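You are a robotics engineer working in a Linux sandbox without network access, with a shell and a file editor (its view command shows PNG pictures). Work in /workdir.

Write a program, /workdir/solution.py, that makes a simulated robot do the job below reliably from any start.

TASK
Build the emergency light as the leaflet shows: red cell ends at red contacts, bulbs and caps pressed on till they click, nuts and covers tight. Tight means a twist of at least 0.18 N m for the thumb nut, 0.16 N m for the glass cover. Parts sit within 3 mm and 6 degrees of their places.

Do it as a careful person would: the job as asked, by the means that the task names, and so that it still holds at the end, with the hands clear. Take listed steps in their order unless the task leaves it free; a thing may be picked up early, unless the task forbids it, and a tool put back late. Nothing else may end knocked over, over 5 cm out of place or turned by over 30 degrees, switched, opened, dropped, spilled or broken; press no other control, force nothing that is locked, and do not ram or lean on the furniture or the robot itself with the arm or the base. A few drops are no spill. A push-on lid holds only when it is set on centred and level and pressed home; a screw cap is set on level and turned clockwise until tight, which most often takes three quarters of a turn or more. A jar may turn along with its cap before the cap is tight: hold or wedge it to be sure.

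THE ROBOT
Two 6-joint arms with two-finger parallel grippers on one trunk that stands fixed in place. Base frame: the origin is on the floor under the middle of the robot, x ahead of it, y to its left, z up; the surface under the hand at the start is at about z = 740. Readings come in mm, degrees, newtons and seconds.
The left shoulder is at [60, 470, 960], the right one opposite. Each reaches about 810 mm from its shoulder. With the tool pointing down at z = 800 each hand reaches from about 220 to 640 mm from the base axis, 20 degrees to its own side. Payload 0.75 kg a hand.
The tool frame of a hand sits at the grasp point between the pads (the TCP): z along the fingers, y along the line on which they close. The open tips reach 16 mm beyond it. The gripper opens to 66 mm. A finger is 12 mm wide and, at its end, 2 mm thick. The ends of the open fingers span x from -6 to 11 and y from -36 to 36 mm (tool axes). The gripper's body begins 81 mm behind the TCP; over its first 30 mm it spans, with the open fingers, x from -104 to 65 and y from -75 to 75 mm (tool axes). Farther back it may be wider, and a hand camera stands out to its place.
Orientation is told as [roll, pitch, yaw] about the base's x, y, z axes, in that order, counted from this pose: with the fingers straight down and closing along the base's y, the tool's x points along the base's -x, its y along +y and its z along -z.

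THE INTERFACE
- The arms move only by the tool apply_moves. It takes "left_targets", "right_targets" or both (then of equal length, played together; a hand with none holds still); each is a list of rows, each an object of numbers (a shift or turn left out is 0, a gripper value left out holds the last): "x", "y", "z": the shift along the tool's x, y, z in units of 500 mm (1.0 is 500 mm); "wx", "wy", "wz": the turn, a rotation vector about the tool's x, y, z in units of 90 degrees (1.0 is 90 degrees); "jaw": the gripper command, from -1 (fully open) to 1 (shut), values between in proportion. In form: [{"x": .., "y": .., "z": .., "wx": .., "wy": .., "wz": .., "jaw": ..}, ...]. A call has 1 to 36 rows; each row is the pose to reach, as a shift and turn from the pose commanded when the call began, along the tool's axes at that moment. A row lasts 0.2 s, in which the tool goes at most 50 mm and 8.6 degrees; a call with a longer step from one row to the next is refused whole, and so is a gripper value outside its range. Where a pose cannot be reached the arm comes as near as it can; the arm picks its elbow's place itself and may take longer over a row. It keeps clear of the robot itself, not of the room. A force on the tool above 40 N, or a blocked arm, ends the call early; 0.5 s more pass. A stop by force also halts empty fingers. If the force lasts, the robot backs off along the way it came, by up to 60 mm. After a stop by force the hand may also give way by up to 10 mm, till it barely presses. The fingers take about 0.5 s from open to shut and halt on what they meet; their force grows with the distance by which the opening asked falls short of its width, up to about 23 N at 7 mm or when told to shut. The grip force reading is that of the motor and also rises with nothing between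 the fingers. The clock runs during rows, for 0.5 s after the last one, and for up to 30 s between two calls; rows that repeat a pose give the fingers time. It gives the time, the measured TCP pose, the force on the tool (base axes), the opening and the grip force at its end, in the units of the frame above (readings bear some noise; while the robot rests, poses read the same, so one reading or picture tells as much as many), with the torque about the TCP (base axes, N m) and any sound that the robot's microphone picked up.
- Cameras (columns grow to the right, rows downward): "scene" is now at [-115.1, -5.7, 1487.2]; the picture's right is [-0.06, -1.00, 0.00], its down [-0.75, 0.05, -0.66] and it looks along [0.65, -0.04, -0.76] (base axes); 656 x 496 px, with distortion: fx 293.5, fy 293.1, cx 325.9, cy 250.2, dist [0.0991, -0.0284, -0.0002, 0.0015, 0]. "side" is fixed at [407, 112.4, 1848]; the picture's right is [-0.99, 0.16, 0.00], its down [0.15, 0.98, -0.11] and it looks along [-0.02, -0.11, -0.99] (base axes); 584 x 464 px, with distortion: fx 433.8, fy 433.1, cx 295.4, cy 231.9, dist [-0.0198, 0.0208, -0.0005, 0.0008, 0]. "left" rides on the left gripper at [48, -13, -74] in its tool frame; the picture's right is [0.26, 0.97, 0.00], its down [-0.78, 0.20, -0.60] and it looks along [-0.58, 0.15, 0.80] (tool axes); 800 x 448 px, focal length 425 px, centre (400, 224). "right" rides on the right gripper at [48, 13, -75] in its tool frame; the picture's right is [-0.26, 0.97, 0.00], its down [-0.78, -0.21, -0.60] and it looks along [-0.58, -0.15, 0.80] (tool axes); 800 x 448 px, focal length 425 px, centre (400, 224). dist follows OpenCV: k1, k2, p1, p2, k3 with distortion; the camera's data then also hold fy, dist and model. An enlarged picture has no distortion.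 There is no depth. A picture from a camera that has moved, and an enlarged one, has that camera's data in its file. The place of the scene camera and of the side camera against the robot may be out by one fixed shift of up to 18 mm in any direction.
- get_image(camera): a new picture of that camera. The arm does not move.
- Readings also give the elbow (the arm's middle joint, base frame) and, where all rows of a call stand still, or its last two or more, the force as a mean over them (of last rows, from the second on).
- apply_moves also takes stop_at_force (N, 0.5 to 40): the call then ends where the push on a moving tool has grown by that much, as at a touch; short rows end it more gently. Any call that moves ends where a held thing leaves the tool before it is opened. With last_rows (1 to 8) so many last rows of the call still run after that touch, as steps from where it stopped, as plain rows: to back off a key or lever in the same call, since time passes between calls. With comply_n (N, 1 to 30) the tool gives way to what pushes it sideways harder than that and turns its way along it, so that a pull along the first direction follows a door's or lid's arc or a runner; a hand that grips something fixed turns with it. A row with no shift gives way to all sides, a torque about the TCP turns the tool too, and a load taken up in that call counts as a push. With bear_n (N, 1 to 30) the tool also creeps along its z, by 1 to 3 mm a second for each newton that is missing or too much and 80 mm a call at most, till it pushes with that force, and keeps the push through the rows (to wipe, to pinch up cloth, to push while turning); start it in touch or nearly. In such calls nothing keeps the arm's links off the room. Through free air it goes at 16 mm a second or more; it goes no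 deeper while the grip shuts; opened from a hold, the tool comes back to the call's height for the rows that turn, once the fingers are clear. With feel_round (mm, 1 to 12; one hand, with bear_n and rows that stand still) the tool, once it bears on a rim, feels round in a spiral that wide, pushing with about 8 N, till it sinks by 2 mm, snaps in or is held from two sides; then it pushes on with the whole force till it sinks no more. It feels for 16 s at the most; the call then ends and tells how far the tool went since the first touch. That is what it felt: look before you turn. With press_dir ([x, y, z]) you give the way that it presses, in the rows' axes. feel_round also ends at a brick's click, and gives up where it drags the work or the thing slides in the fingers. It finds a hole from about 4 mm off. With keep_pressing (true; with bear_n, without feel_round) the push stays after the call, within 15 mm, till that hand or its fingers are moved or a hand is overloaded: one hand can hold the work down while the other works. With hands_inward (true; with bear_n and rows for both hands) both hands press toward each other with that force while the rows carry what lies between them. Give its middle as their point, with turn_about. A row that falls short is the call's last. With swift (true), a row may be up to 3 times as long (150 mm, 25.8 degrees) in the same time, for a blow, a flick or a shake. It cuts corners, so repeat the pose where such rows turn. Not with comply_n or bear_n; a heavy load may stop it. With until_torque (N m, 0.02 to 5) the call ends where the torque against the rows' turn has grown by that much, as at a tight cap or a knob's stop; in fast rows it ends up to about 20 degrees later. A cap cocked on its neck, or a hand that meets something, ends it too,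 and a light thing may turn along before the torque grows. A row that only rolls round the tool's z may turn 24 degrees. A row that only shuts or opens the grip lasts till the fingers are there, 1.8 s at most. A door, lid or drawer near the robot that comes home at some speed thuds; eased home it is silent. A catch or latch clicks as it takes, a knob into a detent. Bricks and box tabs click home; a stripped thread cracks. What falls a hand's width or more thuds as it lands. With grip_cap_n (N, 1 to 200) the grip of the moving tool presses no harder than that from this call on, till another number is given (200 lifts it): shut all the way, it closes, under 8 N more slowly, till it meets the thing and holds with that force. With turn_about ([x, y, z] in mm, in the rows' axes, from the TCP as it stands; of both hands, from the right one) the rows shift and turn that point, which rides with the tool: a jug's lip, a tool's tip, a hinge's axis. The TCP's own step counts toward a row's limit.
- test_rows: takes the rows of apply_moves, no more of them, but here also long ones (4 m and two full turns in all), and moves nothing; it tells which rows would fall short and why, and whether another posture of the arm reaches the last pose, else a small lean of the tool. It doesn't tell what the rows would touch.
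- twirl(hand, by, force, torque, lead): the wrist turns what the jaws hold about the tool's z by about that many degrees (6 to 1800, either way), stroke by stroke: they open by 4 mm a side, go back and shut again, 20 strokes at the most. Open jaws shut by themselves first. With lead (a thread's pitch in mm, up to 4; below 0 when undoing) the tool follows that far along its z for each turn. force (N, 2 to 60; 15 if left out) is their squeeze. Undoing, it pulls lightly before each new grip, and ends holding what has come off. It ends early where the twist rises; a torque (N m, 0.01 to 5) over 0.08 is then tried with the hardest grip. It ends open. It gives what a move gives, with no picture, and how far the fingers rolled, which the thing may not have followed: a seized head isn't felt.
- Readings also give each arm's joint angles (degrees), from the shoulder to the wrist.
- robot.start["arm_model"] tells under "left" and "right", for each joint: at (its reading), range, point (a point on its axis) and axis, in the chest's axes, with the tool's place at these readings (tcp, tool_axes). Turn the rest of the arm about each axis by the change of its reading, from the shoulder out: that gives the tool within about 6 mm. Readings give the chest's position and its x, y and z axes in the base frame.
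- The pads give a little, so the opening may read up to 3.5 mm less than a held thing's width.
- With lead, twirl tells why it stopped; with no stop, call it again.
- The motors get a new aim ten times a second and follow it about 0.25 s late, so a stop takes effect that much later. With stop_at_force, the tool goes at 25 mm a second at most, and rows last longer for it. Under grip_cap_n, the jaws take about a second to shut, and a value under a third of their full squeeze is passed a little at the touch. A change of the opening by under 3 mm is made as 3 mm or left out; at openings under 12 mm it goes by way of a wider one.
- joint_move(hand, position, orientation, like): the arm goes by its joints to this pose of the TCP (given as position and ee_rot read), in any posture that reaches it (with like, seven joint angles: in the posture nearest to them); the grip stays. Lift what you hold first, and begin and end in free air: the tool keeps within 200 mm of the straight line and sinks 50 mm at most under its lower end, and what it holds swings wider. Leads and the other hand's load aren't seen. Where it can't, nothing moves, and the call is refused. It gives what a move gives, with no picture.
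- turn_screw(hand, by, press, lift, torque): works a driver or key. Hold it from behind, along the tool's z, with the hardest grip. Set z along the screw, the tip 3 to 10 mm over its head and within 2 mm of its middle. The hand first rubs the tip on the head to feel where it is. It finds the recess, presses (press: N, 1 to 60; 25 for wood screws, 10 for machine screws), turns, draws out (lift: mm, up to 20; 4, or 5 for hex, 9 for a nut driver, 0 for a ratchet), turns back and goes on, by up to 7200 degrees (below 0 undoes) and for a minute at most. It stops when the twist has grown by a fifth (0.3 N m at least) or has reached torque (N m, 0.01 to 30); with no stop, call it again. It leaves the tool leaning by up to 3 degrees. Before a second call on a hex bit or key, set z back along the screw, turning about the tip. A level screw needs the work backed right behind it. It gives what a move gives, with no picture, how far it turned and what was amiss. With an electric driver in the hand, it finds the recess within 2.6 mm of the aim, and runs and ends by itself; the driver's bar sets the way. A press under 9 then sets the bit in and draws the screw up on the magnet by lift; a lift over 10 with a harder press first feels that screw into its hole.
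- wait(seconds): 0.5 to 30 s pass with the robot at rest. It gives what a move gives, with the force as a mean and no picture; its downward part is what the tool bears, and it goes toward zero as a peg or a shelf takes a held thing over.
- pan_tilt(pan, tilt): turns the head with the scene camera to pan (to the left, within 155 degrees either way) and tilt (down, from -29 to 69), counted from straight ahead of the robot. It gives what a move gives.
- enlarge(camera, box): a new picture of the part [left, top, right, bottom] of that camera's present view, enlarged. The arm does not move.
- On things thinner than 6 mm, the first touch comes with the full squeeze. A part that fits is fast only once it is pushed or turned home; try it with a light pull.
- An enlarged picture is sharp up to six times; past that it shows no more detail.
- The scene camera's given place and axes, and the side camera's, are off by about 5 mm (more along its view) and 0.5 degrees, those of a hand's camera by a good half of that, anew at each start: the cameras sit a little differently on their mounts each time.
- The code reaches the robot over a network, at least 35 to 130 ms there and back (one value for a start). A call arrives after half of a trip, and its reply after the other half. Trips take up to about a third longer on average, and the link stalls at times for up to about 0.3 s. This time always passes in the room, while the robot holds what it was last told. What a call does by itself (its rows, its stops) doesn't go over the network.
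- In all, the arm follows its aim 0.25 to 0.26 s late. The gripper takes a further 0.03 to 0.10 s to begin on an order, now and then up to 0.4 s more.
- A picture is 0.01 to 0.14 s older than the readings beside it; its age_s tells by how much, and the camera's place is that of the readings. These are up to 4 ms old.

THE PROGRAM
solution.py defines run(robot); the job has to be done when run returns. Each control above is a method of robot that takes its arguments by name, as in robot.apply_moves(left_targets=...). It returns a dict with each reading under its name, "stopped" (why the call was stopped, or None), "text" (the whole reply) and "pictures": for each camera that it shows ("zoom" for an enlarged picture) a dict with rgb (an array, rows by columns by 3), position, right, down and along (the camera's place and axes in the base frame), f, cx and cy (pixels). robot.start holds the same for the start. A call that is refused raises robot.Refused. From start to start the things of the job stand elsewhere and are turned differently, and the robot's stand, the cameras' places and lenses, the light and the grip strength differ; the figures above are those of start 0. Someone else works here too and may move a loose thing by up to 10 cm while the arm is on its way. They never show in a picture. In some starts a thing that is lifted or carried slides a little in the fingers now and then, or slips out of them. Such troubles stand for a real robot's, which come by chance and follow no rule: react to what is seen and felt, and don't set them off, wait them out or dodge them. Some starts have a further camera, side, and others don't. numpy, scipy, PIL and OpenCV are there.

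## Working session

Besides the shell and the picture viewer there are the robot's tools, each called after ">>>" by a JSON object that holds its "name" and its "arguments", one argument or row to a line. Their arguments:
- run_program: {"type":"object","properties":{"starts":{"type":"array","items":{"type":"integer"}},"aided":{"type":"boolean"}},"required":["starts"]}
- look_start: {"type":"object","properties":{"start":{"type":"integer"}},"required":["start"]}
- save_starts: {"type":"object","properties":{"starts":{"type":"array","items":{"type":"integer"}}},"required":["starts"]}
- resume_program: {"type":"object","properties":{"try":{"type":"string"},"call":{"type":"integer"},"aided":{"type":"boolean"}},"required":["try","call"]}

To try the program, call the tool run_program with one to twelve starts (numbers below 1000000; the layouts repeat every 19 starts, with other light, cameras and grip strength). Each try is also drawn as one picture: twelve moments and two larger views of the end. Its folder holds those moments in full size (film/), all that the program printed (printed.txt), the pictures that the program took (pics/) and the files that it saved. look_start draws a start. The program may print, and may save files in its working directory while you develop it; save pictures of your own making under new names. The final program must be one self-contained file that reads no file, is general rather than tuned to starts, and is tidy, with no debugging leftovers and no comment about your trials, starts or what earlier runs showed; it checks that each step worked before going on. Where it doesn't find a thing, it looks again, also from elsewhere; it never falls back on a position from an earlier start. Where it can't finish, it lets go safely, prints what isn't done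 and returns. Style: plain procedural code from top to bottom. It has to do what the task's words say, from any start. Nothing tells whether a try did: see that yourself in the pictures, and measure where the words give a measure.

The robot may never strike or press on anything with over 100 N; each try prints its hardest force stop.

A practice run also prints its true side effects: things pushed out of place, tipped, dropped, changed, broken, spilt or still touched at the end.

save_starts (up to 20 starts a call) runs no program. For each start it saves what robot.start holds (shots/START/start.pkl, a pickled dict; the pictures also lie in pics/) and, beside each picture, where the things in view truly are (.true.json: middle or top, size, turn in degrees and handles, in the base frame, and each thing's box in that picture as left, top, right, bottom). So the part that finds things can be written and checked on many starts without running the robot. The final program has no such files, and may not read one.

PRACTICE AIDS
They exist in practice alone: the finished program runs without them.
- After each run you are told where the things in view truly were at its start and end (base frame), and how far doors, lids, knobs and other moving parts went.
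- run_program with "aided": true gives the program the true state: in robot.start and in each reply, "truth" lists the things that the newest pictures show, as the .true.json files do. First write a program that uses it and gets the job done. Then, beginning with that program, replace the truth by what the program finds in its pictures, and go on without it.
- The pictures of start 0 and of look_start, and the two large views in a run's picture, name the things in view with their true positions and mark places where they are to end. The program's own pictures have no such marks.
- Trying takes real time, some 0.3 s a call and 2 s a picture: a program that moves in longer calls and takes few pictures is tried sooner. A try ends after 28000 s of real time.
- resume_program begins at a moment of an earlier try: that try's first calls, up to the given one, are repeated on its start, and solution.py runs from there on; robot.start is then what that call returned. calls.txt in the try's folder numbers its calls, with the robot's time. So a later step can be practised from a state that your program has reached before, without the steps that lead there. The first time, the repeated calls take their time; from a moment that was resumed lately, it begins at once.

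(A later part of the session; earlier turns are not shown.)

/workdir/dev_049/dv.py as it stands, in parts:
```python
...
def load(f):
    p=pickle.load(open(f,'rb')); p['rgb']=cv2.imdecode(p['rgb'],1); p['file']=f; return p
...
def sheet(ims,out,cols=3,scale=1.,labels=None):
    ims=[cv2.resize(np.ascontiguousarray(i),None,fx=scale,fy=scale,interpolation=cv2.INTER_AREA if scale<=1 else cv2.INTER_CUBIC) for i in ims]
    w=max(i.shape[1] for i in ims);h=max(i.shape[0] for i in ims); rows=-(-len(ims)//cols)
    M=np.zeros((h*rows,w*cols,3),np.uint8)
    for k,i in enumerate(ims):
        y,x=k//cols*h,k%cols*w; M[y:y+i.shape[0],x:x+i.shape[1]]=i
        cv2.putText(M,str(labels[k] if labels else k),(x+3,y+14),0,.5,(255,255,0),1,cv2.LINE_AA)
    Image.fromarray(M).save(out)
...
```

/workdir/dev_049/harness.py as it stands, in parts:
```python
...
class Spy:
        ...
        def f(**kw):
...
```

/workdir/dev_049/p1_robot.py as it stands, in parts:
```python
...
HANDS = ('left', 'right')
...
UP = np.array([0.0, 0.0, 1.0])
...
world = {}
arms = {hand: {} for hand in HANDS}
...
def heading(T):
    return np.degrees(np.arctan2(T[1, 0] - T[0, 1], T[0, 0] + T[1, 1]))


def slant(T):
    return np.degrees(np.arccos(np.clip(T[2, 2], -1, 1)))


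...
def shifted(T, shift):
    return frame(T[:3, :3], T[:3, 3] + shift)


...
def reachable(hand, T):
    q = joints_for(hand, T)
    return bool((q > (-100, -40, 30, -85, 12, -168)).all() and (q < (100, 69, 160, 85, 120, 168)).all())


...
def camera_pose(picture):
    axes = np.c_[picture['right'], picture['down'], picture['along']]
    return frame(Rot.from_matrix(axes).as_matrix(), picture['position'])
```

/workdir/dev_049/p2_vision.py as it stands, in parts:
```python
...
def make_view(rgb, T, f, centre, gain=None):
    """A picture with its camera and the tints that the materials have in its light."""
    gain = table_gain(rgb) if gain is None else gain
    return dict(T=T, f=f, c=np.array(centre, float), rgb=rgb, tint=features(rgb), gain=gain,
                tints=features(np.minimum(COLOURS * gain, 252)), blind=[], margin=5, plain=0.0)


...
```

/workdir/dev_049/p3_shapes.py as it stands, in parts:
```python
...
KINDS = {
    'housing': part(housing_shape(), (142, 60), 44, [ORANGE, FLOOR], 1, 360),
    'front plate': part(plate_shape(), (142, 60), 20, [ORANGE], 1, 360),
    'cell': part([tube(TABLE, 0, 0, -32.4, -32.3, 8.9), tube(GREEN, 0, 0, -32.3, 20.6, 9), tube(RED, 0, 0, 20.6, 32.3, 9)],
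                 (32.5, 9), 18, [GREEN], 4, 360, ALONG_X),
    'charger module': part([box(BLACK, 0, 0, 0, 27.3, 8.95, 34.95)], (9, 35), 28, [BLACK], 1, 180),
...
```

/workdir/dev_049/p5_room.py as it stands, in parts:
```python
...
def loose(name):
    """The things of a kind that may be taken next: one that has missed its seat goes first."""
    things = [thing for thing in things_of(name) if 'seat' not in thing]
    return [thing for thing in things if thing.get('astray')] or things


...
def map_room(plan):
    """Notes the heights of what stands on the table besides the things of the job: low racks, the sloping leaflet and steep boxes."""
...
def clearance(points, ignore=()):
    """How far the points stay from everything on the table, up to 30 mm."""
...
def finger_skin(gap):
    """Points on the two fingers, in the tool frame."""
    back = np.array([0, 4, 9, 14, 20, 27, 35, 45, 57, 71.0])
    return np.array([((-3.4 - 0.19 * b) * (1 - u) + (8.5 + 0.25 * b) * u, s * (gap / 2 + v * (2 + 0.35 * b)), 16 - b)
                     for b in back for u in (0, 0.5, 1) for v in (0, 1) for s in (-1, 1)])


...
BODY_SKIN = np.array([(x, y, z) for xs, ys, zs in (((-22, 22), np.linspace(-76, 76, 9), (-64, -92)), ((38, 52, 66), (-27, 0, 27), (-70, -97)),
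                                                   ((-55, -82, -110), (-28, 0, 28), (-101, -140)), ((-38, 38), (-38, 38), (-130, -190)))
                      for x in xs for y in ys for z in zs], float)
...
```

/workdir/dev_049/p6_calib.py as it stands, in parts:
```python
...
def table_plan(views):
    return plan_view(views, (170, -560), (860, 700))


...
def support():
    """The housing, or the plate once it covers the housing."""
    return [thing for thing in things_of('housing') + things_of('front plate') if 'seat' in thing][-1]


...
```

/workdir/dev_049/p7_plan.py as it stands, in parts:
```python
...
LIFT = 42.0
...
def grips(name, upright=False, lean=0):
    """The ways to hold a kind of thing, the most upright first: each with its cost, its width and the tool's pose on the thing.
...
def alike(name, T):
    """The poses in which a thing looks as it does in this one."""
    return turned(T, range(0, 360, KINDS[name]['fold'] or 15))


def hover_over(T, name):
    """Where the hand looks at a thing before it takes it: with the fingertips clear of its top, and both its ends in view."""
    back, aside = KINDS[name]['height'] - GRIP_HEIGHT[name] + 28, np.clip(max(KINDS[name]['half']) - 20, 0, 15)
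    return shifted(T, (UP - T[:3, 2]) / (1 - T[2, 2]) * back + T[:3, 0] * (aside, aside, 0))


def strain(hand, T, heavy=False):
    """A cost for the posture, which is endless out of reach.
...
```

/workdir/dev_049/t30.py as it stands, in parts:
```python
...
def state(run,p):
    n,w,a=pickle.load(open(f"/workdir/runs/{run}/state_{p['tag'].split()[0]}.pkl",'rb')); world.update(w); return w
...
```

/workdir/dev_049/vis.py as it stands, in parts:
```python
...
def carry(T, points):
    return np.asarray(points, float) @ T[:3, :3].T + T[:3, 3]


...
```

```bash
cd /workdir; cat dev/nt.sh; grep -n "TROUBLE" runs/049_start*/notes.txt | cut -c1-150; echo; awk '/CHECKPOINT thumb/{f=1} f' runs/049_start63/notes.txt | cut -c1-260 | grep -v "stroke\|^[0-9]* t[0-9]* work" | head -40
```

```text
# compact notes: sh dev/nt.sh RUNDIR [from to]
awk -v a=${2:-0} -v b=${3:-99999} '$1>=a && $1<=b' /workdir/runs/$1/notes.txt | grep -v ' sight \|in hand 0.[5-9]\|work 0.[7-9]\|route\|hover .* 0.[6-9]\|closed\|CHECK\|misfits\|survey\|stroke' | cut -d' ' -f1,3- | cut -c1-150
runs/049_start58/notes.txt:75:112 t204 TROUBLE the cell is not where it was
runs/049_start58/notes.txt:298:641 t1078 TROUBLE something has slipped out of the left hand
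runs/049_start59/notes.txt:150:260 t385 TROUBLE the thumb nut is not where it was
runs/049_start59/notes.txt:343:737 t1186 TROUBLE the fingers do not get round the glass cover
runs/049_start61/notes.txt:354:749 t1208 TROUBLE something has slipped out of the left hand
runs/049_start62/notes.txt:55:71 t167 TROUBLE something has slipped out of the left hand
runs/049_start62/notes.txt:80:127 t293 TROUBLE something has slipped out of the left hand
runs/049_start62/notes.txt:341:754 t1289 TROUBLE the glass cover is not where it was
runs/049_start63/notes.txt:79:126 t235 TROUBLE something has slipped out of the left hand
runs/049_start63/notes.txt:191:412 t699 TROUBLE the hands find no way to bring a thumb nut to its place
runs/049_start63/notes.txt:195:420 t705 TROUBLE the hands find no way to bring a thumb nut to its place
runs/049_start63/notes.txt:198:426 t705 TROUBLE the hands find no way to bring a thumb nut to its place
runs/049_start63/notes.txt:201:432 t705 TROUBLE the hands find no way to bring a thumb nut to its place
runs/049_start63/notes.txt:204:438 t705 TROUBLE the hands find no way to bring a thumb nut to its place
runs/049_start63/notes.txt:207:444 t705 TROUBLE the hands find no way to bring a thumb nut to its place
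runs/049_start63/notes.txt:210:450 t705 TROUBLE the hands find no way to bring a thumb nut to its place
runs/049_start63/notes.txt:213:456 t705 TROUBLE the hands find no way to bring a thumb nut to its place
runs/049_start64/notes.txt:122:203 t324 TROUBLE the charger module is not where it was
runs/049_start66/notes.txt:103:163 t342 TROUBLE the cell is not where it was
runs/049_start67/notes.txt:91:139 t243 TROUBLE the left hand has no proper hold of the cell
runs/049_start67/notes.txt:324:696 t1110 TROUBLE something has slipped out of the right hand
runs/049_start67/notes.txt:338:738 t1213 TROUBLE something has slipped out of the right hand
runs/049_start67/notes.txt:367:813 t1352 TROUBLE the left hand has no proper hold of the glass cover
runs/049_start67/notes.txt:372:828 t1371 TROUBLE the left hand has no proper hold of the glass cover
runs/049_start67/notes.txt:377:844 t1390 TROUBLE the left hand has no proper hold of the glass cover
runs/049_start67/notes.txt:382:860 t1408 TROUBLE the left hand has no proper hold of the glass cover
runs/049_start67/notes.txt:387:875 t1425 TROUBLE the left hand has no proper hold of the glass cover
runs/049_start67/notes.txt:392:890 t1443 TROUBLE the left hand has no proper hold of the glass cover
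runs/049_start68/notes.txt:156:290 t567 TROUBLE something has slipped out of the right hand
runs/049_start68/notes.txt:215:450 t836 TROUBLE the thumb nut has turned in the fingers
runs/049_start68/notes.txt:232:489 t886 TROUBLE the thumb nut has turned in the fingers
runs/049_start70/notes.txt:144:267 t445 TROUBLE the thumb nut is not where it was
runs/049_start70/notes.txt:192:403 t678 TROUBLE the thumb nut has turned in the fingers
runs/049_start70/notes.txt:358:813 t1366 TROUBLE something has slipped out of the left hand

322 t517 CHECKPOINT thumb
322 t517 ===== thumb nut left  1.16 0.00 [368.8 386.0] [489.2 276.7] [22.6 34.6 88.3 3.7 58.6 3.5]
324 t523 hover thumb nut 0.84 [-0.4 0.5 0.1 0.0 0.0 -0.0]
327 t527 closed 24.70 25.60 [-0.3 0.4 -0.7 0.0 0.2 -0.1] 32.80
329 t528 in hand 0.84 [-0.4 0.3 0.3 -0.0 0.3 0.0] 24.70 4 0.00 0
336 t536 in 0 [0.9 0.1 15.4 -0.0 -0.4 0.0] [2.2 0.0 8.0 -0.1 -0.5 -0.5] [-4.9 1.7 8.8]
409 t695 twists [0.0 15.7 19.3 18.3 22.3 27.0 13.3 20.0] 22.80
412 t699 TROUBLE the hands find no way to bring a thumb nut to its place
420 t705 survey work 0.41
420 t705 refound 0.92 [-4.0 -2.2 0.0 -0.0 0.3 -3.9]
420 t705 survey ((glaver [600.0 -131.0] 0.97) (glaver [702.0 -208.0] 0.96) (bululb [350.0 -54.0] 0.94) (bululb [466.0 -137.0] 0.94) (thunut [483.0 323.0] 0.92) (redcap [368.0 -104.0] 0.87) (grecap [536.0 -129.0] 0.85) (reftor [545.0 -235.0] 0.73) (reftor [438.
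420 t705 TROUBLE the hands find no way to bring a thumb nut to its place
426 t705 survey work 0.93
426 t705 survey ((glaver [600.0 -131.0] 0.97) (glaver [702.0 -208.0] 0.96) (bululb [350.0 -54.0] 0.94) (bululb [466.0 -137.0] 0.94) (thunut [483.0 323.0] 0.90) (redcap [368.0 -104.0] 0.87) (grecap [536.0 -128.0] 0.85) (reftor [545.0 -235.0] 0.76) (reftor [438.
426 t705 TROUBLE the hands find no way to bring a thumb nut to its place
432 t705 survey work 0.93
432 t705 survey ((glaver [600.0 -131.0] 0.97) (glaver [702.0 -208.0] 0.96) (bululb [350.0 -54.0] 0.94) (bululb [466.0 -137.0] 0.94) (thunut [482.0 323.0] 0.90) (redcap [368.0 -104.0] 0.87) (grecap [536.0 -129.0] 0.85) (reftor [545.0 -235.0] 0.74) (reftor [438.
432 t705 TROUBLE the hands find no way to bring a thumb nut to its place
438 t705 survey work 0.93
438 t705 survey ((glaver [600.0 -131.0] 0.97) (glaver [702.0 -208.0] 0.96) (bululb [350.0 -54.0] 0.94) (bululb [466.0 -137.0] 0.94) (thunut [483.0 323.0] 0.90) (redcap [368.0 -104.0] 0.87) (grecap [536.0 -128.0] 0.85) (reftor [545.0 -235.0] 0.73) (reftor [438.
438 t705 TROUBLE the hands find no way to bring a thumb nut to its place
444 t705 survey work 0.93
444 t705 survey ((glaver [600.0 -131.0] 0.97) (glaver [702.0 -208.0] 0.96) (bululb [350.0 -54.0] 0.94) (bululb [466.0 -137.0] 0.94) (thunut [482.0 323.0] 0.92) (redcap [368.0 -104.0] 0.87) (grecap [536.0 -128.0] 0.85) (reftor [545.0 -235.0] 0.73) (reftor [438.
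444 t705 TROUBLE the hands find no way to bring a thumb nut to its place
450 t705 survey work 0.93
450 t705 survey ((glaver [600.0 -131.0] 0.97) (glaver [702.0 -208.0] 0.96) (bululb [350.0 -54.0] 0.94) (bululb [466.0 -137.0] 0.94) (thunut [483.0 323.0] 0.90) (redcap [368.0 -104.0] 0.87) (grecap [536.0 -129.0] 0.85) (reftor [545.0 -235.0] 0.74) (reftor [438.
450 t705 TROUBLE the hands find no way to bring a thumb nut to its place
456 t705 survey work 0.93
456 t705 survey ((glaver [600.0 -131.0] 0.97) (glaver [702.0 -208.0] 0.96) (bululb [350.0 -54.0] 0.94) (bululb [466.0 -137.0] 0.92) (thunut [483.0 323.0] 0.90) (redcap [368.0 -104.0] 0.87) (grecap [536.0 -128.0] 0.85) (reftor [545.0 -235.0] 0.74) (reftor [438.
456 t705 TROUBLE the hands find no way to bring a thumb nut to its place
456 t705 END 1007.02 143.31
```

```bash
cd /workdir; awk '/CHECKPOINT glass/{f=1} f' runs/049_start67/notes.txt | cut -c1-230 | grep -v "stroke\|^[0-9]* t[0-9]* work" | head -70
```

```text
685 t1090 CHECKPOINT glass
685 t1090 ===== glass cover right relay 5.22 24.00 [573.5 -135.1] [270.0 130.0] [70.9 56.4 58.7 -0.0 42.2 -5.7]
688 t1100 hover glass cover 0.83 [3.9 -0.1 -1.0 -0.0 0.0 0.0]
692 t1105 closed 56.10 57.00 [-1.5 -0.8 -0.8 0.1 -0.0 0.1] 25.60
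694 t1106 in hand 0.88 [0.3 -0.5 -0.9 -0.2 0.1 0.1] 56.10 4 0.00 0
694 t1106 route 3 23.48
696 t1110 TROUBLE something has slipped out of the right hand
706 t1120 survey work 0.75
706 t1120 survey ((glaver [690.0 -235.0] 0.96))
712 t1138 route 2 24
715 t1144 examined glass cover [480.9 7.3 770.0] 0.73 [488.8 -7.5 769.5] 90.12
715 t1144 ===== glass cover right relay 13.68 96.00 [488.8 -7.5] [390.0 -137.3] [46.1 38.2 89.1 4.3 52.6 -78.2]
718 t1186 hover glass cover 0.79 [1.0 0.3 0.2 0.1 0.0 1.8]
722 t1190 closed 56.10 57.00 [0.4 -0.0 0.1 -0.2 -0.1 -0.1] 26.00
724 t1192 in hand 0.80 [-0.4 -0.6 2.0 0.0 -0.9 0.4] 56.10 12 0.00 0
728 t1197 down [-0.7 -0.9 0.1 -0.1 0.4 0.1]
731 t1201 ===== glass cover right relay 2.36 48.00 [389.3 -138.2] [360.0 -160.0] [31.9 56.6 69.2 29.2 92.7 -143.2]
731 t1201 route 2 24
734 t1207 hover glass cover 0.79 [3.4 1.0 1.1 -0.1 -0.1 -0.7]
737 t1211 closed 55.40 57.00 [0.3 -0.7 0.1 -0.1 0.2 -0.1] 26.10
738 t1213 TROUBLE something has slipped out of the right hand
748 t1223 survey work 0.80
748 t1223 survey ((glaver [690.0 -235.0] 0.96))
756 t1241 examined glass cover [374.6 -134.5 770.0] 0.58 [364.5 -114.2 769.1] 90.48
756 t1241 ===== glass cover right relay 2.58 40.00 [364.5 -114.2] [410.0 -230.0] [27.2 58.1 62.2 13.5 97.5 23.7]
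756 t1241 route 3 22.64
761 t1269 hover glass cover 0.76 [-2.3 2.7 -0.3 -0.0 -0.0 2.7]
766 t1275 closed 55.70 57.00 [1.6 0.0 -0.4 0.2 -0.2 0.0] 26.40
768 t1276 in hand 0.66 [0.9 -0.4 -2.2 0.5 0.8 0.4] 55.40 60 0.00 0
770 t1284 in hand 0.83 [0.0 -0.5 0.3 0.7 0.0 0.6] 55.70 4 0.51 0
772 t1286 down [1.0 -0.2 0.5 0.3 -0.1 0.3]
775 t1290 ===== glass cover right relay 6.28 24.00 [411.0 -230.2] [270.0 130.0] [70.9 56.4 58.7 -0.0 42.2 -5.7]
775 t1290 route 2 21.92
778 t1296 hover glass cover 0.76 [0.6 0.5 -0.4 0.0 0.0 0.0]
781 t1300 closed 55.40 57.00 [1.2 0.7 0.3 0.0 -0.2 -0.3] 26.00
783 t1301 in hand 0.81 [-0.8 -0.4 -1.4 -0.3 2.0 0.2] 55.40 8 0.00 0
783 t1301 route 3 21.71
789 t1309 down [1.2 1.5 4.2 0.3 -0.1 0.1]
792 t1314 ===== glass cover left  0.07 0.00 [271.2 131.5] [420.2 203.6] [37.5 30.7 94.7 -1.1 53.8 -5.8]
792 t1314 route 3 24
797 t1327 hover glass cover 0.79 [-1.2 0.6 1.8 -0.1 -0.1 0.0]
801 t1332 closed 55.20 57.00 [-0.3 -0.2 -0.1 0.1 -0.1 -0.0] 25.90
803 t1333 in hand 0.69 [-0.6 -0.1 -0.5 -0.3 -6.4 -0.0] 55.20 48 0.00 0
803 t1333 route 2 16.00
808 t1341 in hand 0.79 [0.3 0.4 -5.0 -0.0 -0.2 -0.0] 55.20 32 0.33 10
811 t1347 in 0 [-4.5 1.8 7.9 0.8 0.9 0.1] [-1.1 -0.7 4.2 -0.1 0.4 0.1] [-9.3 7.1 11.5]
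813 t1352 TROUBLE the left hand has no proper hold of the glass cover
823 t1362 survey work 0.78
823 t1362 survey ((glaver [690.0 -235.0] 0.96))
828 t1371 closed 40.00 57.00 [1.2 -0.3 0.4 -0.2 -0.3 0.2] 26.10
828 t1371 TROUBLE the left hand has no proper hold of the glass cover
838 t1380 survey work 0.78
838 t1380 survey ((glaver [690.0 -235.0] 0.96))
844 t1390 closed 40.30 57.00 [1.2 -0.7 0.2 -0.0 -0.1 -0.2] 25.80
844 t1390 TROUBLE the left hand has no proper hold of the glass cover
854 t1398 survey work 0.78
854 t1398 survey ((glaver [690.0 -235.0] 0.96))
860 t1408 closed 39.60 57.00 [-0.4 0.1 0.8 0.1 0.0 -0.1] 26.30
860 t1408 TROUBLE the left hand has no proper hold of the glass cover
870 t1416 survey work 0.79
870 t1416 survey ((glaver [690.0 -235.0] 0.96))
875 t1425 closed 40.30 57.00 [-0.2 -0.5 0.8 -0.1 -0.3 0.3] 25.90
875 t1425 TROUBLE the left hand has no proper hold of the glass cover
885 t1433 survey work 0.77
885 t1433 survey ((glaver [690.0 -235.0] 0.96))
890 t1443 closed 40.00 57.00 [0.0 -0.3 0.6 -0.1 0.1 -0.2] 26.30
890 t1443 TROUBLE the left hand has no proper hold of the glass cover
894 t1452 END 1752.53 283.89
```

```bash
cd /workdir; cat dev/t68.py; cat dev/pv.py; cat dev/sh.py; sed -n 1,60p dev/t30.py; grep -n "=====\|towed" runs/049_start63/notes.txt | cut -c1-150
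```

```text
exec(open('/workdir/dev/t30.py').read().split("if __name__")[0])
def note(*a): pass
run='038_start41'
ps=[load(f) for f in sorted(glob.glob(f'/workdir/runs/{run}/p*.pkl')) if 512<=int(f[-8:-4])<=530]
print([(p['file'][-8:-4],p['cam']) for p in ps])
state(run,ps[0]); 
for h in HANDS: arms[h].update(ps[-1]['arms'][h])
world['things']=ps[-1]['things']; world['failed']=[]
pl=table_plan([make_view(p['rgb'],shifted(camera_pose(p),world['scene_shift']),p['f'],(p['cx']-.5,p['cy']-.5)) for p in ps[-3:]]); map_room(pl)
th=loose('charger module')[0]; print(th['pose'][:3,3],heading(th['pose']),support()['pose'][:3,3],heading(support()['pose']))
for g in grips('charger module'):
    for skew in range(-60,61,10):
        T=th['pose']@level(0,0,0,skew)@g['pose']
        for h in HANDS:
            if reachable(h,T):
                gaps=[gap for gap in np.arange(30,67,4) if not skew or distance_to(*body(th), carry(T, finger_skin(gap))) > 4.5]
                if gaps: print(h,skew,round(slant(g['pose'])),round(strain(h,T),1),[round(strain(h,P),1) for P in (shifted(T,LIFT*UP),hover_over(T,th['kind']))],gaps[0],round(clearance(carry(T,finger_skin(gaps[0])),[th]),1),round(clearance(carry(T,BODY_SKIN)),1))
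cv2.imwrite('/workdir/v.png',np.rot90(pl['rgb'])[:,:,::-1])
exec(open('/workdir/dev/all1.py').read())
run,a,b=sys.argv[1],int(sys.argv[2]),int(sys.argv[3])
ps=[load(f) for f in sorted(glob.glob(f'/workdir/runs/{run}/p*.pkl')) if a<=int(f[-8:-4])<=b]; ps=[p for p in ps if p['cam']=='scene']
n,w,A=pickle.load(open(f"/workdir/runs/{run}/state_cell.pkl",'rb')); world.update(w)
pl=table_plan([make_view(p['rgb'],shifted(camera_pose(p),world['scene_shift']),p['f'],(p['cx']-.5,p['cy']-.5)) for p in ps])
def up(im): return np.ascontiguousarray(np.rot90(im))
if __name__=='__main__': Image.fromarray(up(pl['rgb'])).save('/workdir/v.png')
import sys; sys.path.insert(0,'/workdir/dev')
from dv import *
run=sys.argv[1]; ns=[int(a) for a in sys.argv[2:] if a.isdigit()]
fs=sorted(glob.glob(f'/workdir/runs/{run}/p*.pkl')); ps=[load(f) for f in fs if (int(f[-8:-4]) in ns if len(ns)!=2 else ns[0]<=int(f[-8:-4])<=ns[1])]
sheet([p['rgb'] for p in ps],'/workdir/v.png',2 if len(ps)<=6 else 3,1. if len(ps)<=4 else .8 if len(ps)<=6 else .6,[p['file'][-8:-4]+p['cam'] for p in ps])
exec(open('/workdir/dev/all1.py').read())
def state(run,p):
    n,w,a=pickle.load(open(f"/workdir/runs/{run}/state_{p['tag'].split()[0]}.pkl",'rb')); world.update(w); return w
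def inhand(run,n):
    p=load(f'/workdir/runs/{run}/p{n:04d}.pkl'); state(run,p); v=handview(p); h=p['cam']; th=arms[h]['held']; th['pose']=held_pose(h)
    oth=built()
    P,q=refit([v],th,oth,(2,2,1,1.5,1.5,1.5),(14,9,5,3),spacing=3.)
    g=gap_between(inverse(tool(h))@P,arms[h]['grip']); print(run,n,v['gain'],q,g)
    im=overlay(v,[body(dict(th,pose=P))],[body(o) for o in oth],s=2); c=(project(v,carry(P,(0,0,10)))*2).astype(int)
    im=cv2.copyMakeBorder(im,200,200,200,200,0); return im[c[1]:c[1]+400,c[0]:c[0]+400],'%s %d %.2f'%(run[-2:],n,q)
if __name__=='__main__':
    o=[inhand(a.split(':')[0],int(a.split(':')[1])) for a in sys.argv[1:]]
    sheet([i for i,_ in o],'/workdir/v.png',4,labels=[l for _,l in o])
41:53 t126 ===== cell left shift 0.67 0.00 [517.7 117.5] [477.7 157.5] [39.9 38.2 86.8 3.3 56.3 -49.0]
49:64 t152 towed [2.5 -8.8 0.6 -0.4 0.3 -2.2]
51:68 t157 ===== cell left  2.36 0.00 [553.4 354.2] [481.5 166.1] [34.1 47.3 72.2 3.6 62.1 30.1]
62:90 t186 ===== cell left  2.81 0.00 [567.2 437.8] [486.0 232.7] [27.3 41.9 83.1 3.9 56.5 23.1]
73:114 t217 ===== cell left  5.13 16.00 [633.6 290.4] [483.6 199.7] [34.3 37.2 94.1 -10.6 37.3 40.9]
82:136 t245 ===== cell left  4.09 16.00 [624.0 275.8] [483.6 199.7] [34.3 37.2 94.1 -10.6 37.3 40.9]
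93:154 t278 ===== cell left relay 22.92 40.00 [745.6 374.9] [450.0 500.0] [-4.7 55.6 68.6 1.0 97.0 -3.9]
100:171 t335 ===== cell left  2.50 0.00 [447.7 500.0] [478.9 133.7] [37.1 50.6 65.6 3.7 65.3 33.1]
111:191 t359 ===== surge module left  3.24 8.00 [558.5 572.2] [502.2 62.1] [42.8 60.6 44.5 -1.7 70.3 40.5]
127:226 t403 ===== mains terminal left  2.32 0.00 [306.3 532.9] [448.5 66.0] [44.4 55.4 55.1 3.7 71.0 40.5]
138:250 t435 ===== charger module left  0.66 0.00 [427.5 373.5] [476.8 100.9] [39.9 54.1 56.8 3.6 70.5 36.0]
154:292 t485 ===== front plate left  0.60 0.00 [335.9 132.8] [480.0 146.8] [35.9 45.8 67.7 3.8 67.9 31.9]
165:322 t517 ===== thumb nut left  1.16 0.00 [368.8 386.0] [489.2 276.7] [22.6 34.6 88.3 3.7 58.6 3.5]
```

View /workdir/runs/049_start63/film.png

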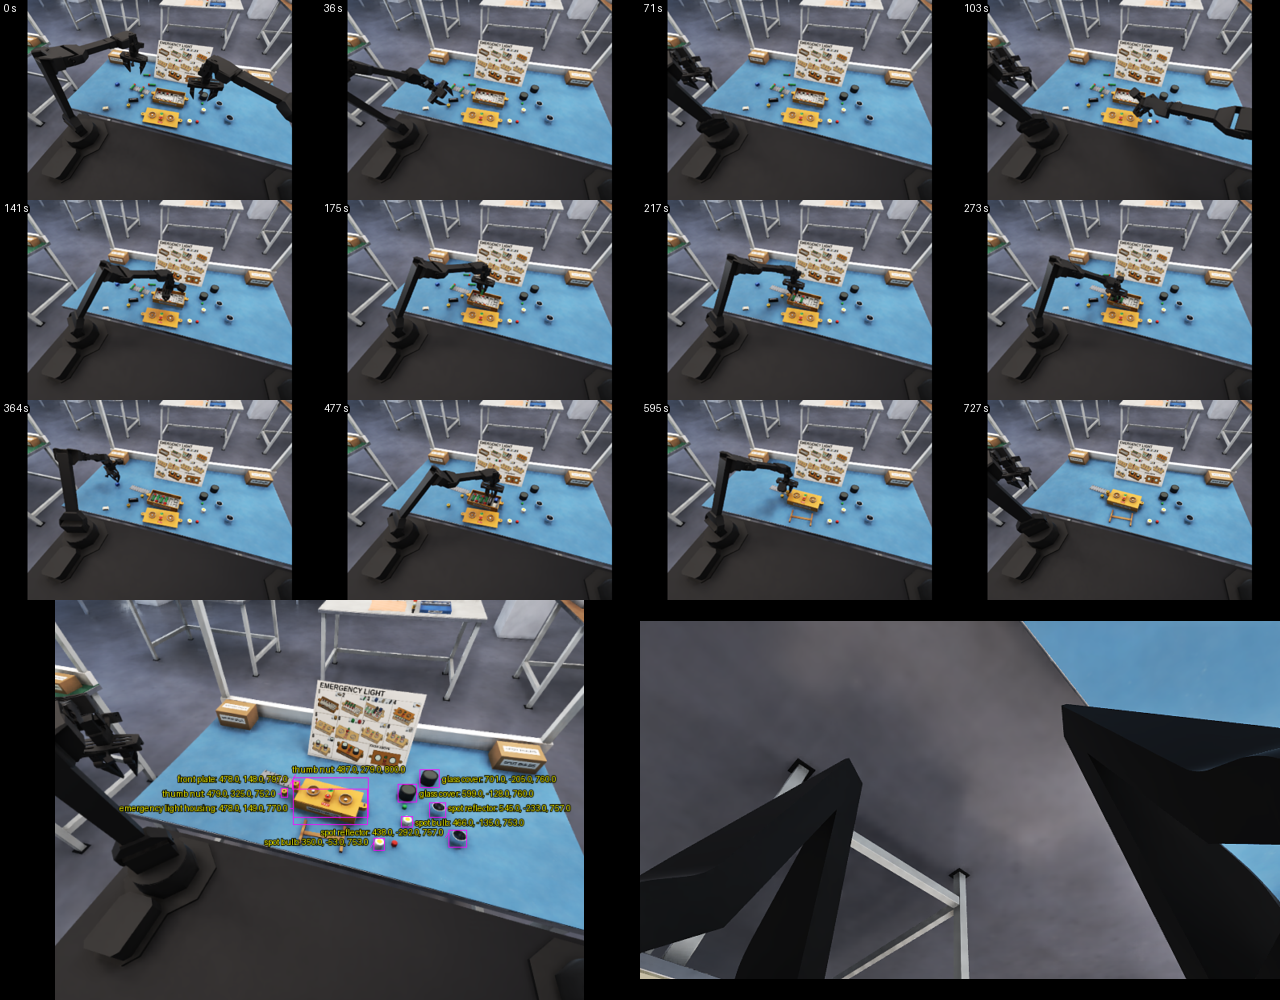

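```bash
cd /workdir; cat > dev/t73.py <<'E'
exec(open('/workdir/dev/t30.py').read().split("if __name__")[0])
def note(*a): pass
def setup(run,a,b):
    ps=[load(f) for f in sorted(glob.glob(f'/workdir/runs/{run}/p*.pkl')) if a<=int(f[-8:-4])<=b]
    state(run,ps[0])
    for h in HANDS: arms[h].update(ps[-1]['arms'][h])
    world['things']=ps[-1]['things']; world['failed']=[]; world['reading']=ps[-1]['r']
    ps=[p for p in ps if p['cam']=='scene']
    pl=table_plan([make_view(p['rgb'],shifted(camera_pose(p),world['scene_shift']),p['f'],(p['cx']-.5,p['cy']-.5)) for p in ps[-3:]]); map_room(pl)
    return pl
if __name__=='__main__':
    pl=setup('049_start63',421,426)
    th=loose('thumb nut')[0]; print(th['pose'][:3,3],support()['pose'][:3,3],heading(support()['pose']))
    print(KINDS['thumb nut']['solids'], KINDS['thumb nut']['height'])
    rows=[]
    for g in grips('thumb nut'):
        for T in alike('thumb nut',th['pose']):
            T=T@g['pose']; h='left'
            if reachable(h,T):
                gap=g['width']+14
                c=[min(clearance(carry(P,finger_skin(gap)),[th]) for P in (T,shifted(T,.4*LIFT*UP),shifted(T,LIFT*UP),hover_over(T,'thumb nut'))),min(clearance(carry(P,BODY_SKIN)) for P in (T,shifted(T,.4*LIFT*UP),shifted(T,LIFT*UP),hover_over(T,'thumb nut')))]
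                rows.append((min(c[0],c[1]-6),round(slant(g['pose'])),round(heading(T@np.diag([-1,1,-1,1]))),round(strain(h,T),1),np.round(c,1)))
    for r in sorted(rows,key=lambda r:-r[0])[:12]: print(r)
    for t in world['things']: print(t['kind'],t['pose'][:3,3].round(),'seat' in t)
    im=pl['rgb'].copy(); im[world['room']['tall']]//=2
    cv2.imwrite('/workdir/v.png',np.rot90(im)[:,:,::-1])
E
export OMP_NUM_THREADS=1; python dev/t73.py
```

```text
[482.56 323.3  740.  ] [480.36 145.54 784.  ] -94.8439260531026
[[ 1.    0.    0.   13.   23.5  12.55  3.7   8.  ]
 [ 1.    0.    0.    2.5  13.    7.3   3.7   8.  ]
 [ 1.    0.    0.    0.    2.5   8.9   3.7   8.  ]
 [ 1.    0.    0.    0.1  23.4   3.7   0.    3.  ]] 24
(np.float64(3.677214590886706), 164, -15, np.float64(0.3), array([ 3.7, 19. ]))
(np.float64(3.386267767612747), 156, 0, np.float64(1.6), array([ 3.4, 18.9]))
(np.float64(0.5756751652918304), 156, 180, np.float64(2.2), array([ 0.6, 16.9]))
(np.float64(-0.10929728990060994), 156, 150, np.float64(2.6), array([-0.1, 28.9]))
(np.float64(-0.24757677623415475), 156, -30, np.float64(1.8), array([-0.2, 27.3]))
(np.float64(-0.6511301985615905), 172, -15, np.float64(0.0), array([-0.7,  9.1]))
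(np.float64(-0.8045864417310788), 148, 15, np.float64(2.0), array([-0.8, 14.2]))
(np.float64(-1.1074227729840231), 164, -165, np.float64(1.0), array([-1.1, 17.6]))
(np.float64(-1.3947157062127644), 164, 150, np.float64(1.6), array([-1.4, 21.1]))
(np.float64(-1.4884208618055936), 164, -30, np.float64(0.5), array([-1.5, 19. ]))
(np.float64(-1.5655925997374425), 172, 15, np.float64(0.1), array([-1.6,  9.1]))
(np.float64(-1.5687520147638274), 140, -150, np.float64(1.3), array([-0.9,  4.4]))
housing [480. 146. 740.] True
cell [488. 231. 751.] True
cell [482. 165. 751.] True
front plate [480. 146. 784.] True
mains terminal [447.  65. 753.] True
cell [479. 133. 751.] True
surge module [501.  60. 753.] True
cell [485. 198. 751.] True
charger module [476. 100. 753.] True
thumb nut [491. 275. 788.] True
glass cover [ 600. -131.  740.] False
glass cover [ 702. -208.  740.] False
bulb [350. -54. 740.] False
bulb [ 466. -137.  740.] False
thumb nut [483. 323. 740.] False
red cap [ 368. -104.  740.] False
green cap [ 536. -129.  740.] False
reflector [ 545. -235.  740.] False
reflector [ 438. -293.  740.] False
```

```bash
cd /workdir; export OMP_NUM_THREADS=1; python dev/sh.py 049_start67 786 812; awk '$1>=803 && $1<=823' runs/049_start67/notes.txt | cut -c1-200; cat dev/t61.py; python dev/t61.py 049_start67 803 814 left | cut -c1-220
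```

```text
803 t1333 in hand 0.69 [-0.6 -0.1 -0.5 -0.3 -6.4 -0.0] 55.20 48 0.00 0
803 t1333 route 2 16.00
806 t1339 work 0.87 [-0.2 -0.2 -0.3 0.3 -0.1 -0.0]
808 t1341 in hand 0.79 [0.3 0.4 -5.0 -0.0 -0.2 -0.0] 55.20 32 0.33 10
808 t1341 work 0.61 [0.3 0.0 -0.3 -0.2 0.0 0.4]
811 t1347 in 0 [-4.5 1.8 7.9 0.8 0.9 0.1] [-1.1 -0.7 4.2 -0.1 0.4 0.1] [-9.3 7.1 11.5]
813 t1352 stroke -159.60 4.14 [-1.2 0.2 4.7 -14.3 11.0] 0.08 False
813 t1352 TROUBLE the left hand has no proper hold of the glass cover
823 t1362 survey work 0.78
823 t1362 survey ((glaver [690.0 -235.0] 0.96))
import json,sys,numpy as np
np.set_printoptions(precision=2,suppress=True,linewidth=200)
run,a,b,h=sys.argv[1],int(sys.argv[2]),int(sys.argv[3]),sys.argv[4]
L=[json.loads(l) for l in open(f'/workdir/runs/{run}/log.jsonl')]
prev=None
for d,e in zip(L,L[1:]):
    if a<=d['n']<=b and d['name']=='apply_moves' and h+'_targets' in d['kw']:
        r=d['r']; q=np.delete(r[h+'_joint angles'],2)
        print(d['n'],d['kw'][h+'_targets']['n'],q,'lag',q-np.array(e['aim'][h]),np.array(r[h+'_position']),np.array(r[h+'_wrist_force']),r['stopped'], [k for k in d['kw'] if 'targ' not in k])
804 4 [48.2 23.5 94.8 -1.6 64.2 -3.5] lag [ 0.11  1.59  0.79  0.02 -0.23  0.1 ] [350.3 153.  869.6] [ 0.3  0.9 -7.3] None []
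805 4 [37.7 30.  85.3 -1.4 70.3 -5.2] lag [ 0.17  0.29  0.74  0.03 -0.27  0.11] [421.4 196.8 863.3] [-12.3   8.8  -0.3] None []
807 3 [37.8 32.  86.3 -1.7 66.2 -5.4] lag [-0.1   0.28  0.02  0.06  0.19 -0.08] [425.6 193.6 841.9] [ 2.2 -0.3 20.9] None []
809 3 [38.  34.5 87.6 -2.  63.3 -4.8] lag [-0.07  0.31  0.07 -0.01  0.08 -0.15] [421.9 195.1 815. ] [ 5.  -4.2 11.1] None []
810 2 [38.  34.5 87.6 -1.7 64.8 -4.6] lag [ 0.16  1.74  0.7  -0.11 -0.13  0.04] [417.2 197.8 815.4] [-3.   2.7 -4.5] None []
811 3 [37.8 35.  87.5 -1.3 63.5 -5. ] lag [ 0.08  0.16  0.37  0.26  0.68 -0.02] [420.3 195.5 811.8] [-9.3  7.1 11.5] None []
812 4 [37.8 35.  87.5 -1.3 63.6 -5. ] lag [-0.02  1.03  0.35  0.    0.05 -0.01] [420.4 195.5 811.9] [-4.7  3.5  1.6] None []
813 9 [  37.6   35.    87.5   -1.3   63.5 -159.6] lag [-0.21  0.95  0.3   0.01  0.08  0.4 ] [421.5 196.5 812.2] [-2.3  3.4  4.3] None ['until_torque']
814 2 [  37.6   35.    87.5   -1.3   63.4 -159.8] lag [-0.02  1.06  0.39 -0.01 -0.14 -0.2 ] [421.6 196.4 812.1] [ 2.4 -2.1  2.7] None []
```

View /workdir/v.png

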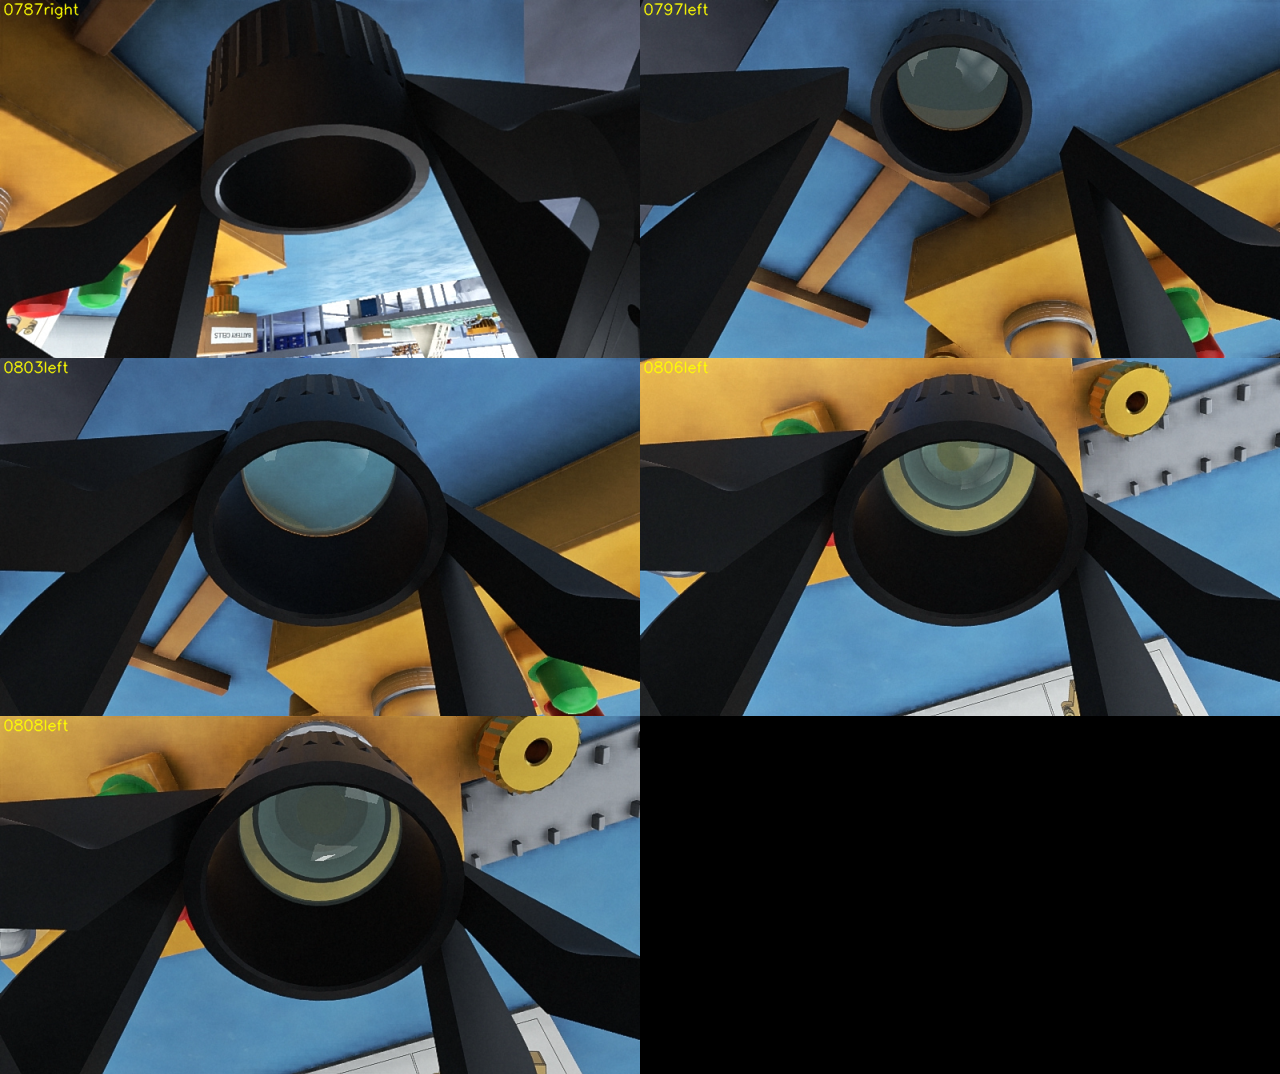

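```bash
cd /workdir; export OMP_NUM_THREADS=1; grep -n "hover glass\|CHECKPOINT glass" runs/049_start65/notes.txt | cut -c1-100; cat dev/p3*.py | sed -n 1,75p; cat dev/t47.py; python - <<'E'
import sys; sys.path.insert(0,'/workdir/dev')
from dv import *
fs=[f'/workdir/runs/049_start67/p{n:04d}.pkl' for n in (688,709,711,712,715,718,724,734,751,753,754,756)]
import os
al=sorted(glob.glob('/workdir/runs/049_start67/p*.pkl')); fs=[f for f in al if 686<=int(f[-8:-4])<=780]
ps=[p for p in map(load,fs) if p['cam']!='scene']
sheet([p['rgb'] for p in ps],'/workdir/v.png',4,.45,[p['file'][-8:-4]+p['cam'] for p in ps])
E
```

```text
301:615 t1074 CHECKPOINT glass
304:618 t1078 hover glass cover 0.86 [-3.7 -1.0 0.1 0.1 -0.1 -0.0]
323:681 t1193 hover glass cover 0.98 [-7.5 0.6 0.1 -0.0 0.0 -0.0]
330:701 t1229 hover glass cover 0.91 [0.2 0.2 0.5 0.0 0.0 0.1]


# ---------------------------------------------------------------- the things of the job, in mm

FLOOR_Z, WALL_Z, STUD_X, LAMP_X, PEG_Y, PLATE_Z, BLOCK_Z = 12.6, 44.0, 130.0, 62.0, 16.0, 4.0, 19.9
CELL_X = (-86.0, -53.0, -20.0, 13.0)
POCKETS = {'surge module': (83.0, 28.0, 11.6, 14.6), 'mains terminal': (83.0, -26.0, 11.6, 18.6), 'charger module': (46.0, 0.0, 9.6, 35.6)}
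ALONG_X = frame(turn(y=90), (0, 0, 9))


def housing_shape():
    solids = [box(FLOOR, 0, 0, 4.5, FLOOR_Z, 111, 56)]
    for s in (-1, 1):
        solids += [box(ORANGE, 0, 58 * s, 4, WALL_Z, 115, 2), box(ORANGE, 113 * s, 0, 4, WALL_Z, 2, 60),
                   box(ORANGE, 122.5 * s, 0, 30.5, WALL_Z, 7.5, 12), tube(ORANGE, STUD_X * s, 0, 30.5, WALL_Z, 12),
                   tube(STEEL, STUD_X * s, 0, WALL_Z, 59.8, 3)]
        for i, x in enumerate(CELL_X):
            solids.append(box(RED if (s > 0) == (i % 2 == 0) else BLACK, x, 36.27 * s, FLOOR_Z, FLOOR_Z + 14.4, 7.56, 2.65))
            solids += [box(BLACK, x + side, 22 * s, FLOOR_Z, FLOOR_Z + 8.7, 1.25, 2.7) for side in (-10.9, 10.9)]
        for x, y, a, b in POCKETS.values():
            solids += [box(BLACK, x + (a + 0.87) * s, y, FLOOR_Z, FLOOR_Z + 4.05, 0.87, b + 1.73),
                       box(BLACK, x, y + (b + 0.87) * s, FLOOR_Z, FLOOR_Z + 4.05, a + 1.73, 0.87)]
    return solids


def plate_shape():
    solids = [box(ORANGE, 0, 0, 0, PLATE_Z, 115, 60), box(ORANGE, 0, 0, PLATE_Z, BLOCK_Z, 12, 28), box(RED, 0, -42.2, PLATE_Z, PLATE_Z + 0.1, 15, 6)]
    for s in (-1, 1):
        solids += [box(ORANGE, 120.6 * s, 0, 0, PLATE_Z, 5.6, 12), tube(ORANGE, STUD_X * s, 0, 0, PLATE_Z, 12, 4),
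                   box(ORANGE, 128.1 * s, 7.9, 0, PLATE_Z, 1.9, 4.1), box(ORANGE, 128.1 * s, -7.9, 0, PLATE_Z, 1.9, 4.1),
                   tube(ORANGE, LAMP_X * s, 0, PLATE_Z, 13.7, 24, 21.3), tube(STEEL, LAMP_X * s, 0, 13.7, 13.8, 24, 21.3),
                   tube(WHITE, LAMP_X * s, 0, PLATE_Z, 11, 6), tube(STEEL, 0, PEG_Y * s, BLOCK_Z, 25.6, 3.4),
                   tube(GREEN if s > 0 else RED, 0, PEG_Y * s, BLOCK_Z, BLOCK_Z + 0.1, 10.4)]
    return solids


def part(solids, half, height, keys, count, fold, model=np.eye(4), rough=None):
    """Half sizes and height as it stands, telling materials, how many there are, and after how many degrees it looks the same."""
    return dict(solids=np.array(solids, float), rough=np.array(rough or solids, float), half=half, height=height, keys=keys, count=count, fold=fold, model=model)


KINDS = {
    'housing': part(housing_shape(), (142, 60), 44, [ORANGE, FLOOR], 1, 360),
    'front plate': part(plate_shape(), (142, 60), 20, [ORANGE], 1, 360),
    'cell': part([tube(TABLE, 0, 0, -32.4, -32.3, 8.9), tube(GREEN, 0, 0, -32.3, 20.6, 9), tube(RED, 0, 0, 20.6, 32.3, 9)],
                 (32.5, 9), 18, [GREEN], 4, 360, ALONG_X),
    'charger module': part([box(BLACK, 0, 0, 0, 27.3, 8.95, 34.95)], (9, 35), 28, [BLACK], 1, 180),
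    'surge module': part([box(BLUE, 0, 0, 0, 23.5, 10.8, 13.75)], (11, 14), 24, [BLUE], 1, 180),
    'mains terminal': part([box(WHITE, 0, 0, 0, 17.9, 10.9, 17.9)] + [tube(BRASS, x, y, 17.9, 18.6, 3.2) for x in (-5, 5) for y in (-11, 0, 11)],
                           (11, 18), 18, [WHITE], 1, 180),
    'thumb nut': part([tube(BRASS, 0, 0, z0, z1, radius, 3.7) for z0, z1, radius in ((13, 23.5, 12.55), (2.5, 13, 7.3), (0, 2.5, 8.9))]
                      + [tube(BLACK, 0, 0, 0.1, 23.4, 3.7)], (12.8, 12.8), 24, [BRASS], 2, 0),
    'green cap': part([tube(GREEN, 0, 0, z0, z1, radius) for z0, z1, radius in
                       ((0, 11.7, 7.8), (11.7, 13.5, 7.1), (13.5, 15.1, 5.9), (15.1, 16.1, 4.4), (16.1, 16.8, 2.5))], (7.8, 7.8), 17, [GREEN], 1, 0),
    'red cap': part([tube(RED, 0, 0, 0, 11.8, 9.5), tube(RED, 0, 0, 11.8, 14.8, 7.5)], (9.5, 9.5), 15, [RED], 1, 0),
    'bulb': part([tube(WHITE, 0, 0, 0, 25.8, 14.85), tube(YELLOW, 0, 0, 25.8, 25.9, 8.25)], (15, 15), 26, [WHITE, YELLOW], 2, 0),
    'reflector': part([tube(MIRROR, 0, 0, 0, 33.9, 20.8, 19.9), tube(SHADE, 0, 0, 0, 33.9, 19.9, 18.95), tube(STEEL, 0, 0, 33.9, 34, 20.8, 18.95),
                       tube(SHADE, 0, 0, 0, 1, 18.95, 16.8)],
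                      (20.5, 20.5), 34, [SHADE, BLACK], 2, 0, rough=[tube(TABLE, 0, 0, 0, 33.9, 19.4), tube(SHADE, 0, 0, 33.9, 34, 19.4)]),
    'glass cover': part([tube(BLACK, 0, 0, 0, 20, 28.0, 24.2), tube(BLACK, 0, 0, 20, 39.9, 28.4, 23.2), tube(GLASS, 0, 0, 39.9, 40, 23.9),
                         tube(GLASS, 0, 0, 36.5, 36.6, 23.6)],
                        (28.5, 28.5), 40, [BLACK, GLASS], 2, 0)}

# A finger as two convex pieces: the blade and the knuckle, with y counted from its gripping face.
FINGER = (np.array([(x, y, 16) for x in (-3.3, 8.5) for y in (0, 2)] + [(x, y, -55) for x in (-16.5, 26) for y in (0.5, 27)], float),
          np.array([(23, 3, -38.5), (23, 15, -38.5), (34, 3, -58), (34, 48, -58), (-10, 3, -55), (-10, 34, -55)], float))


def finger_outlines(view, T, gap):
    return [cv2.convexHull(project(view, carry(T, (piece + (0, gap / 2, 0)) * (1, s, 1))).astype(np.float32))[:, 0]
            for piece in FINGER for s in (-1, 1)]
exec(open('/workdir/dev/t30.py').read().split("if __name__")[0])
ims=[];lab=[]
for a in sys.argv[1:]:
    run,n=a.split(':'); p=load(f'/workdir/runs/{run}/p{int(n):04d}.pkl'); state(run,p); v=handview(p); h=p['cam']; th=arms[h]['held']
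    world['things']=p['things']
    if th: th['pose']=held_pose(h)
    c=tool(h)[:3,3]; im=overlay(dict(v,plain=.6),[body(o) for o in world['things'] if np.linalg.norm(o['pose'][:2,3]-c[:2])<reach_of(o)+60],s=1); ims.append(im); lab.append(a[-8:])
sheet(ims,'/workdir/v.png',2,1. if len(ims)<=4 else .9,lab)
```

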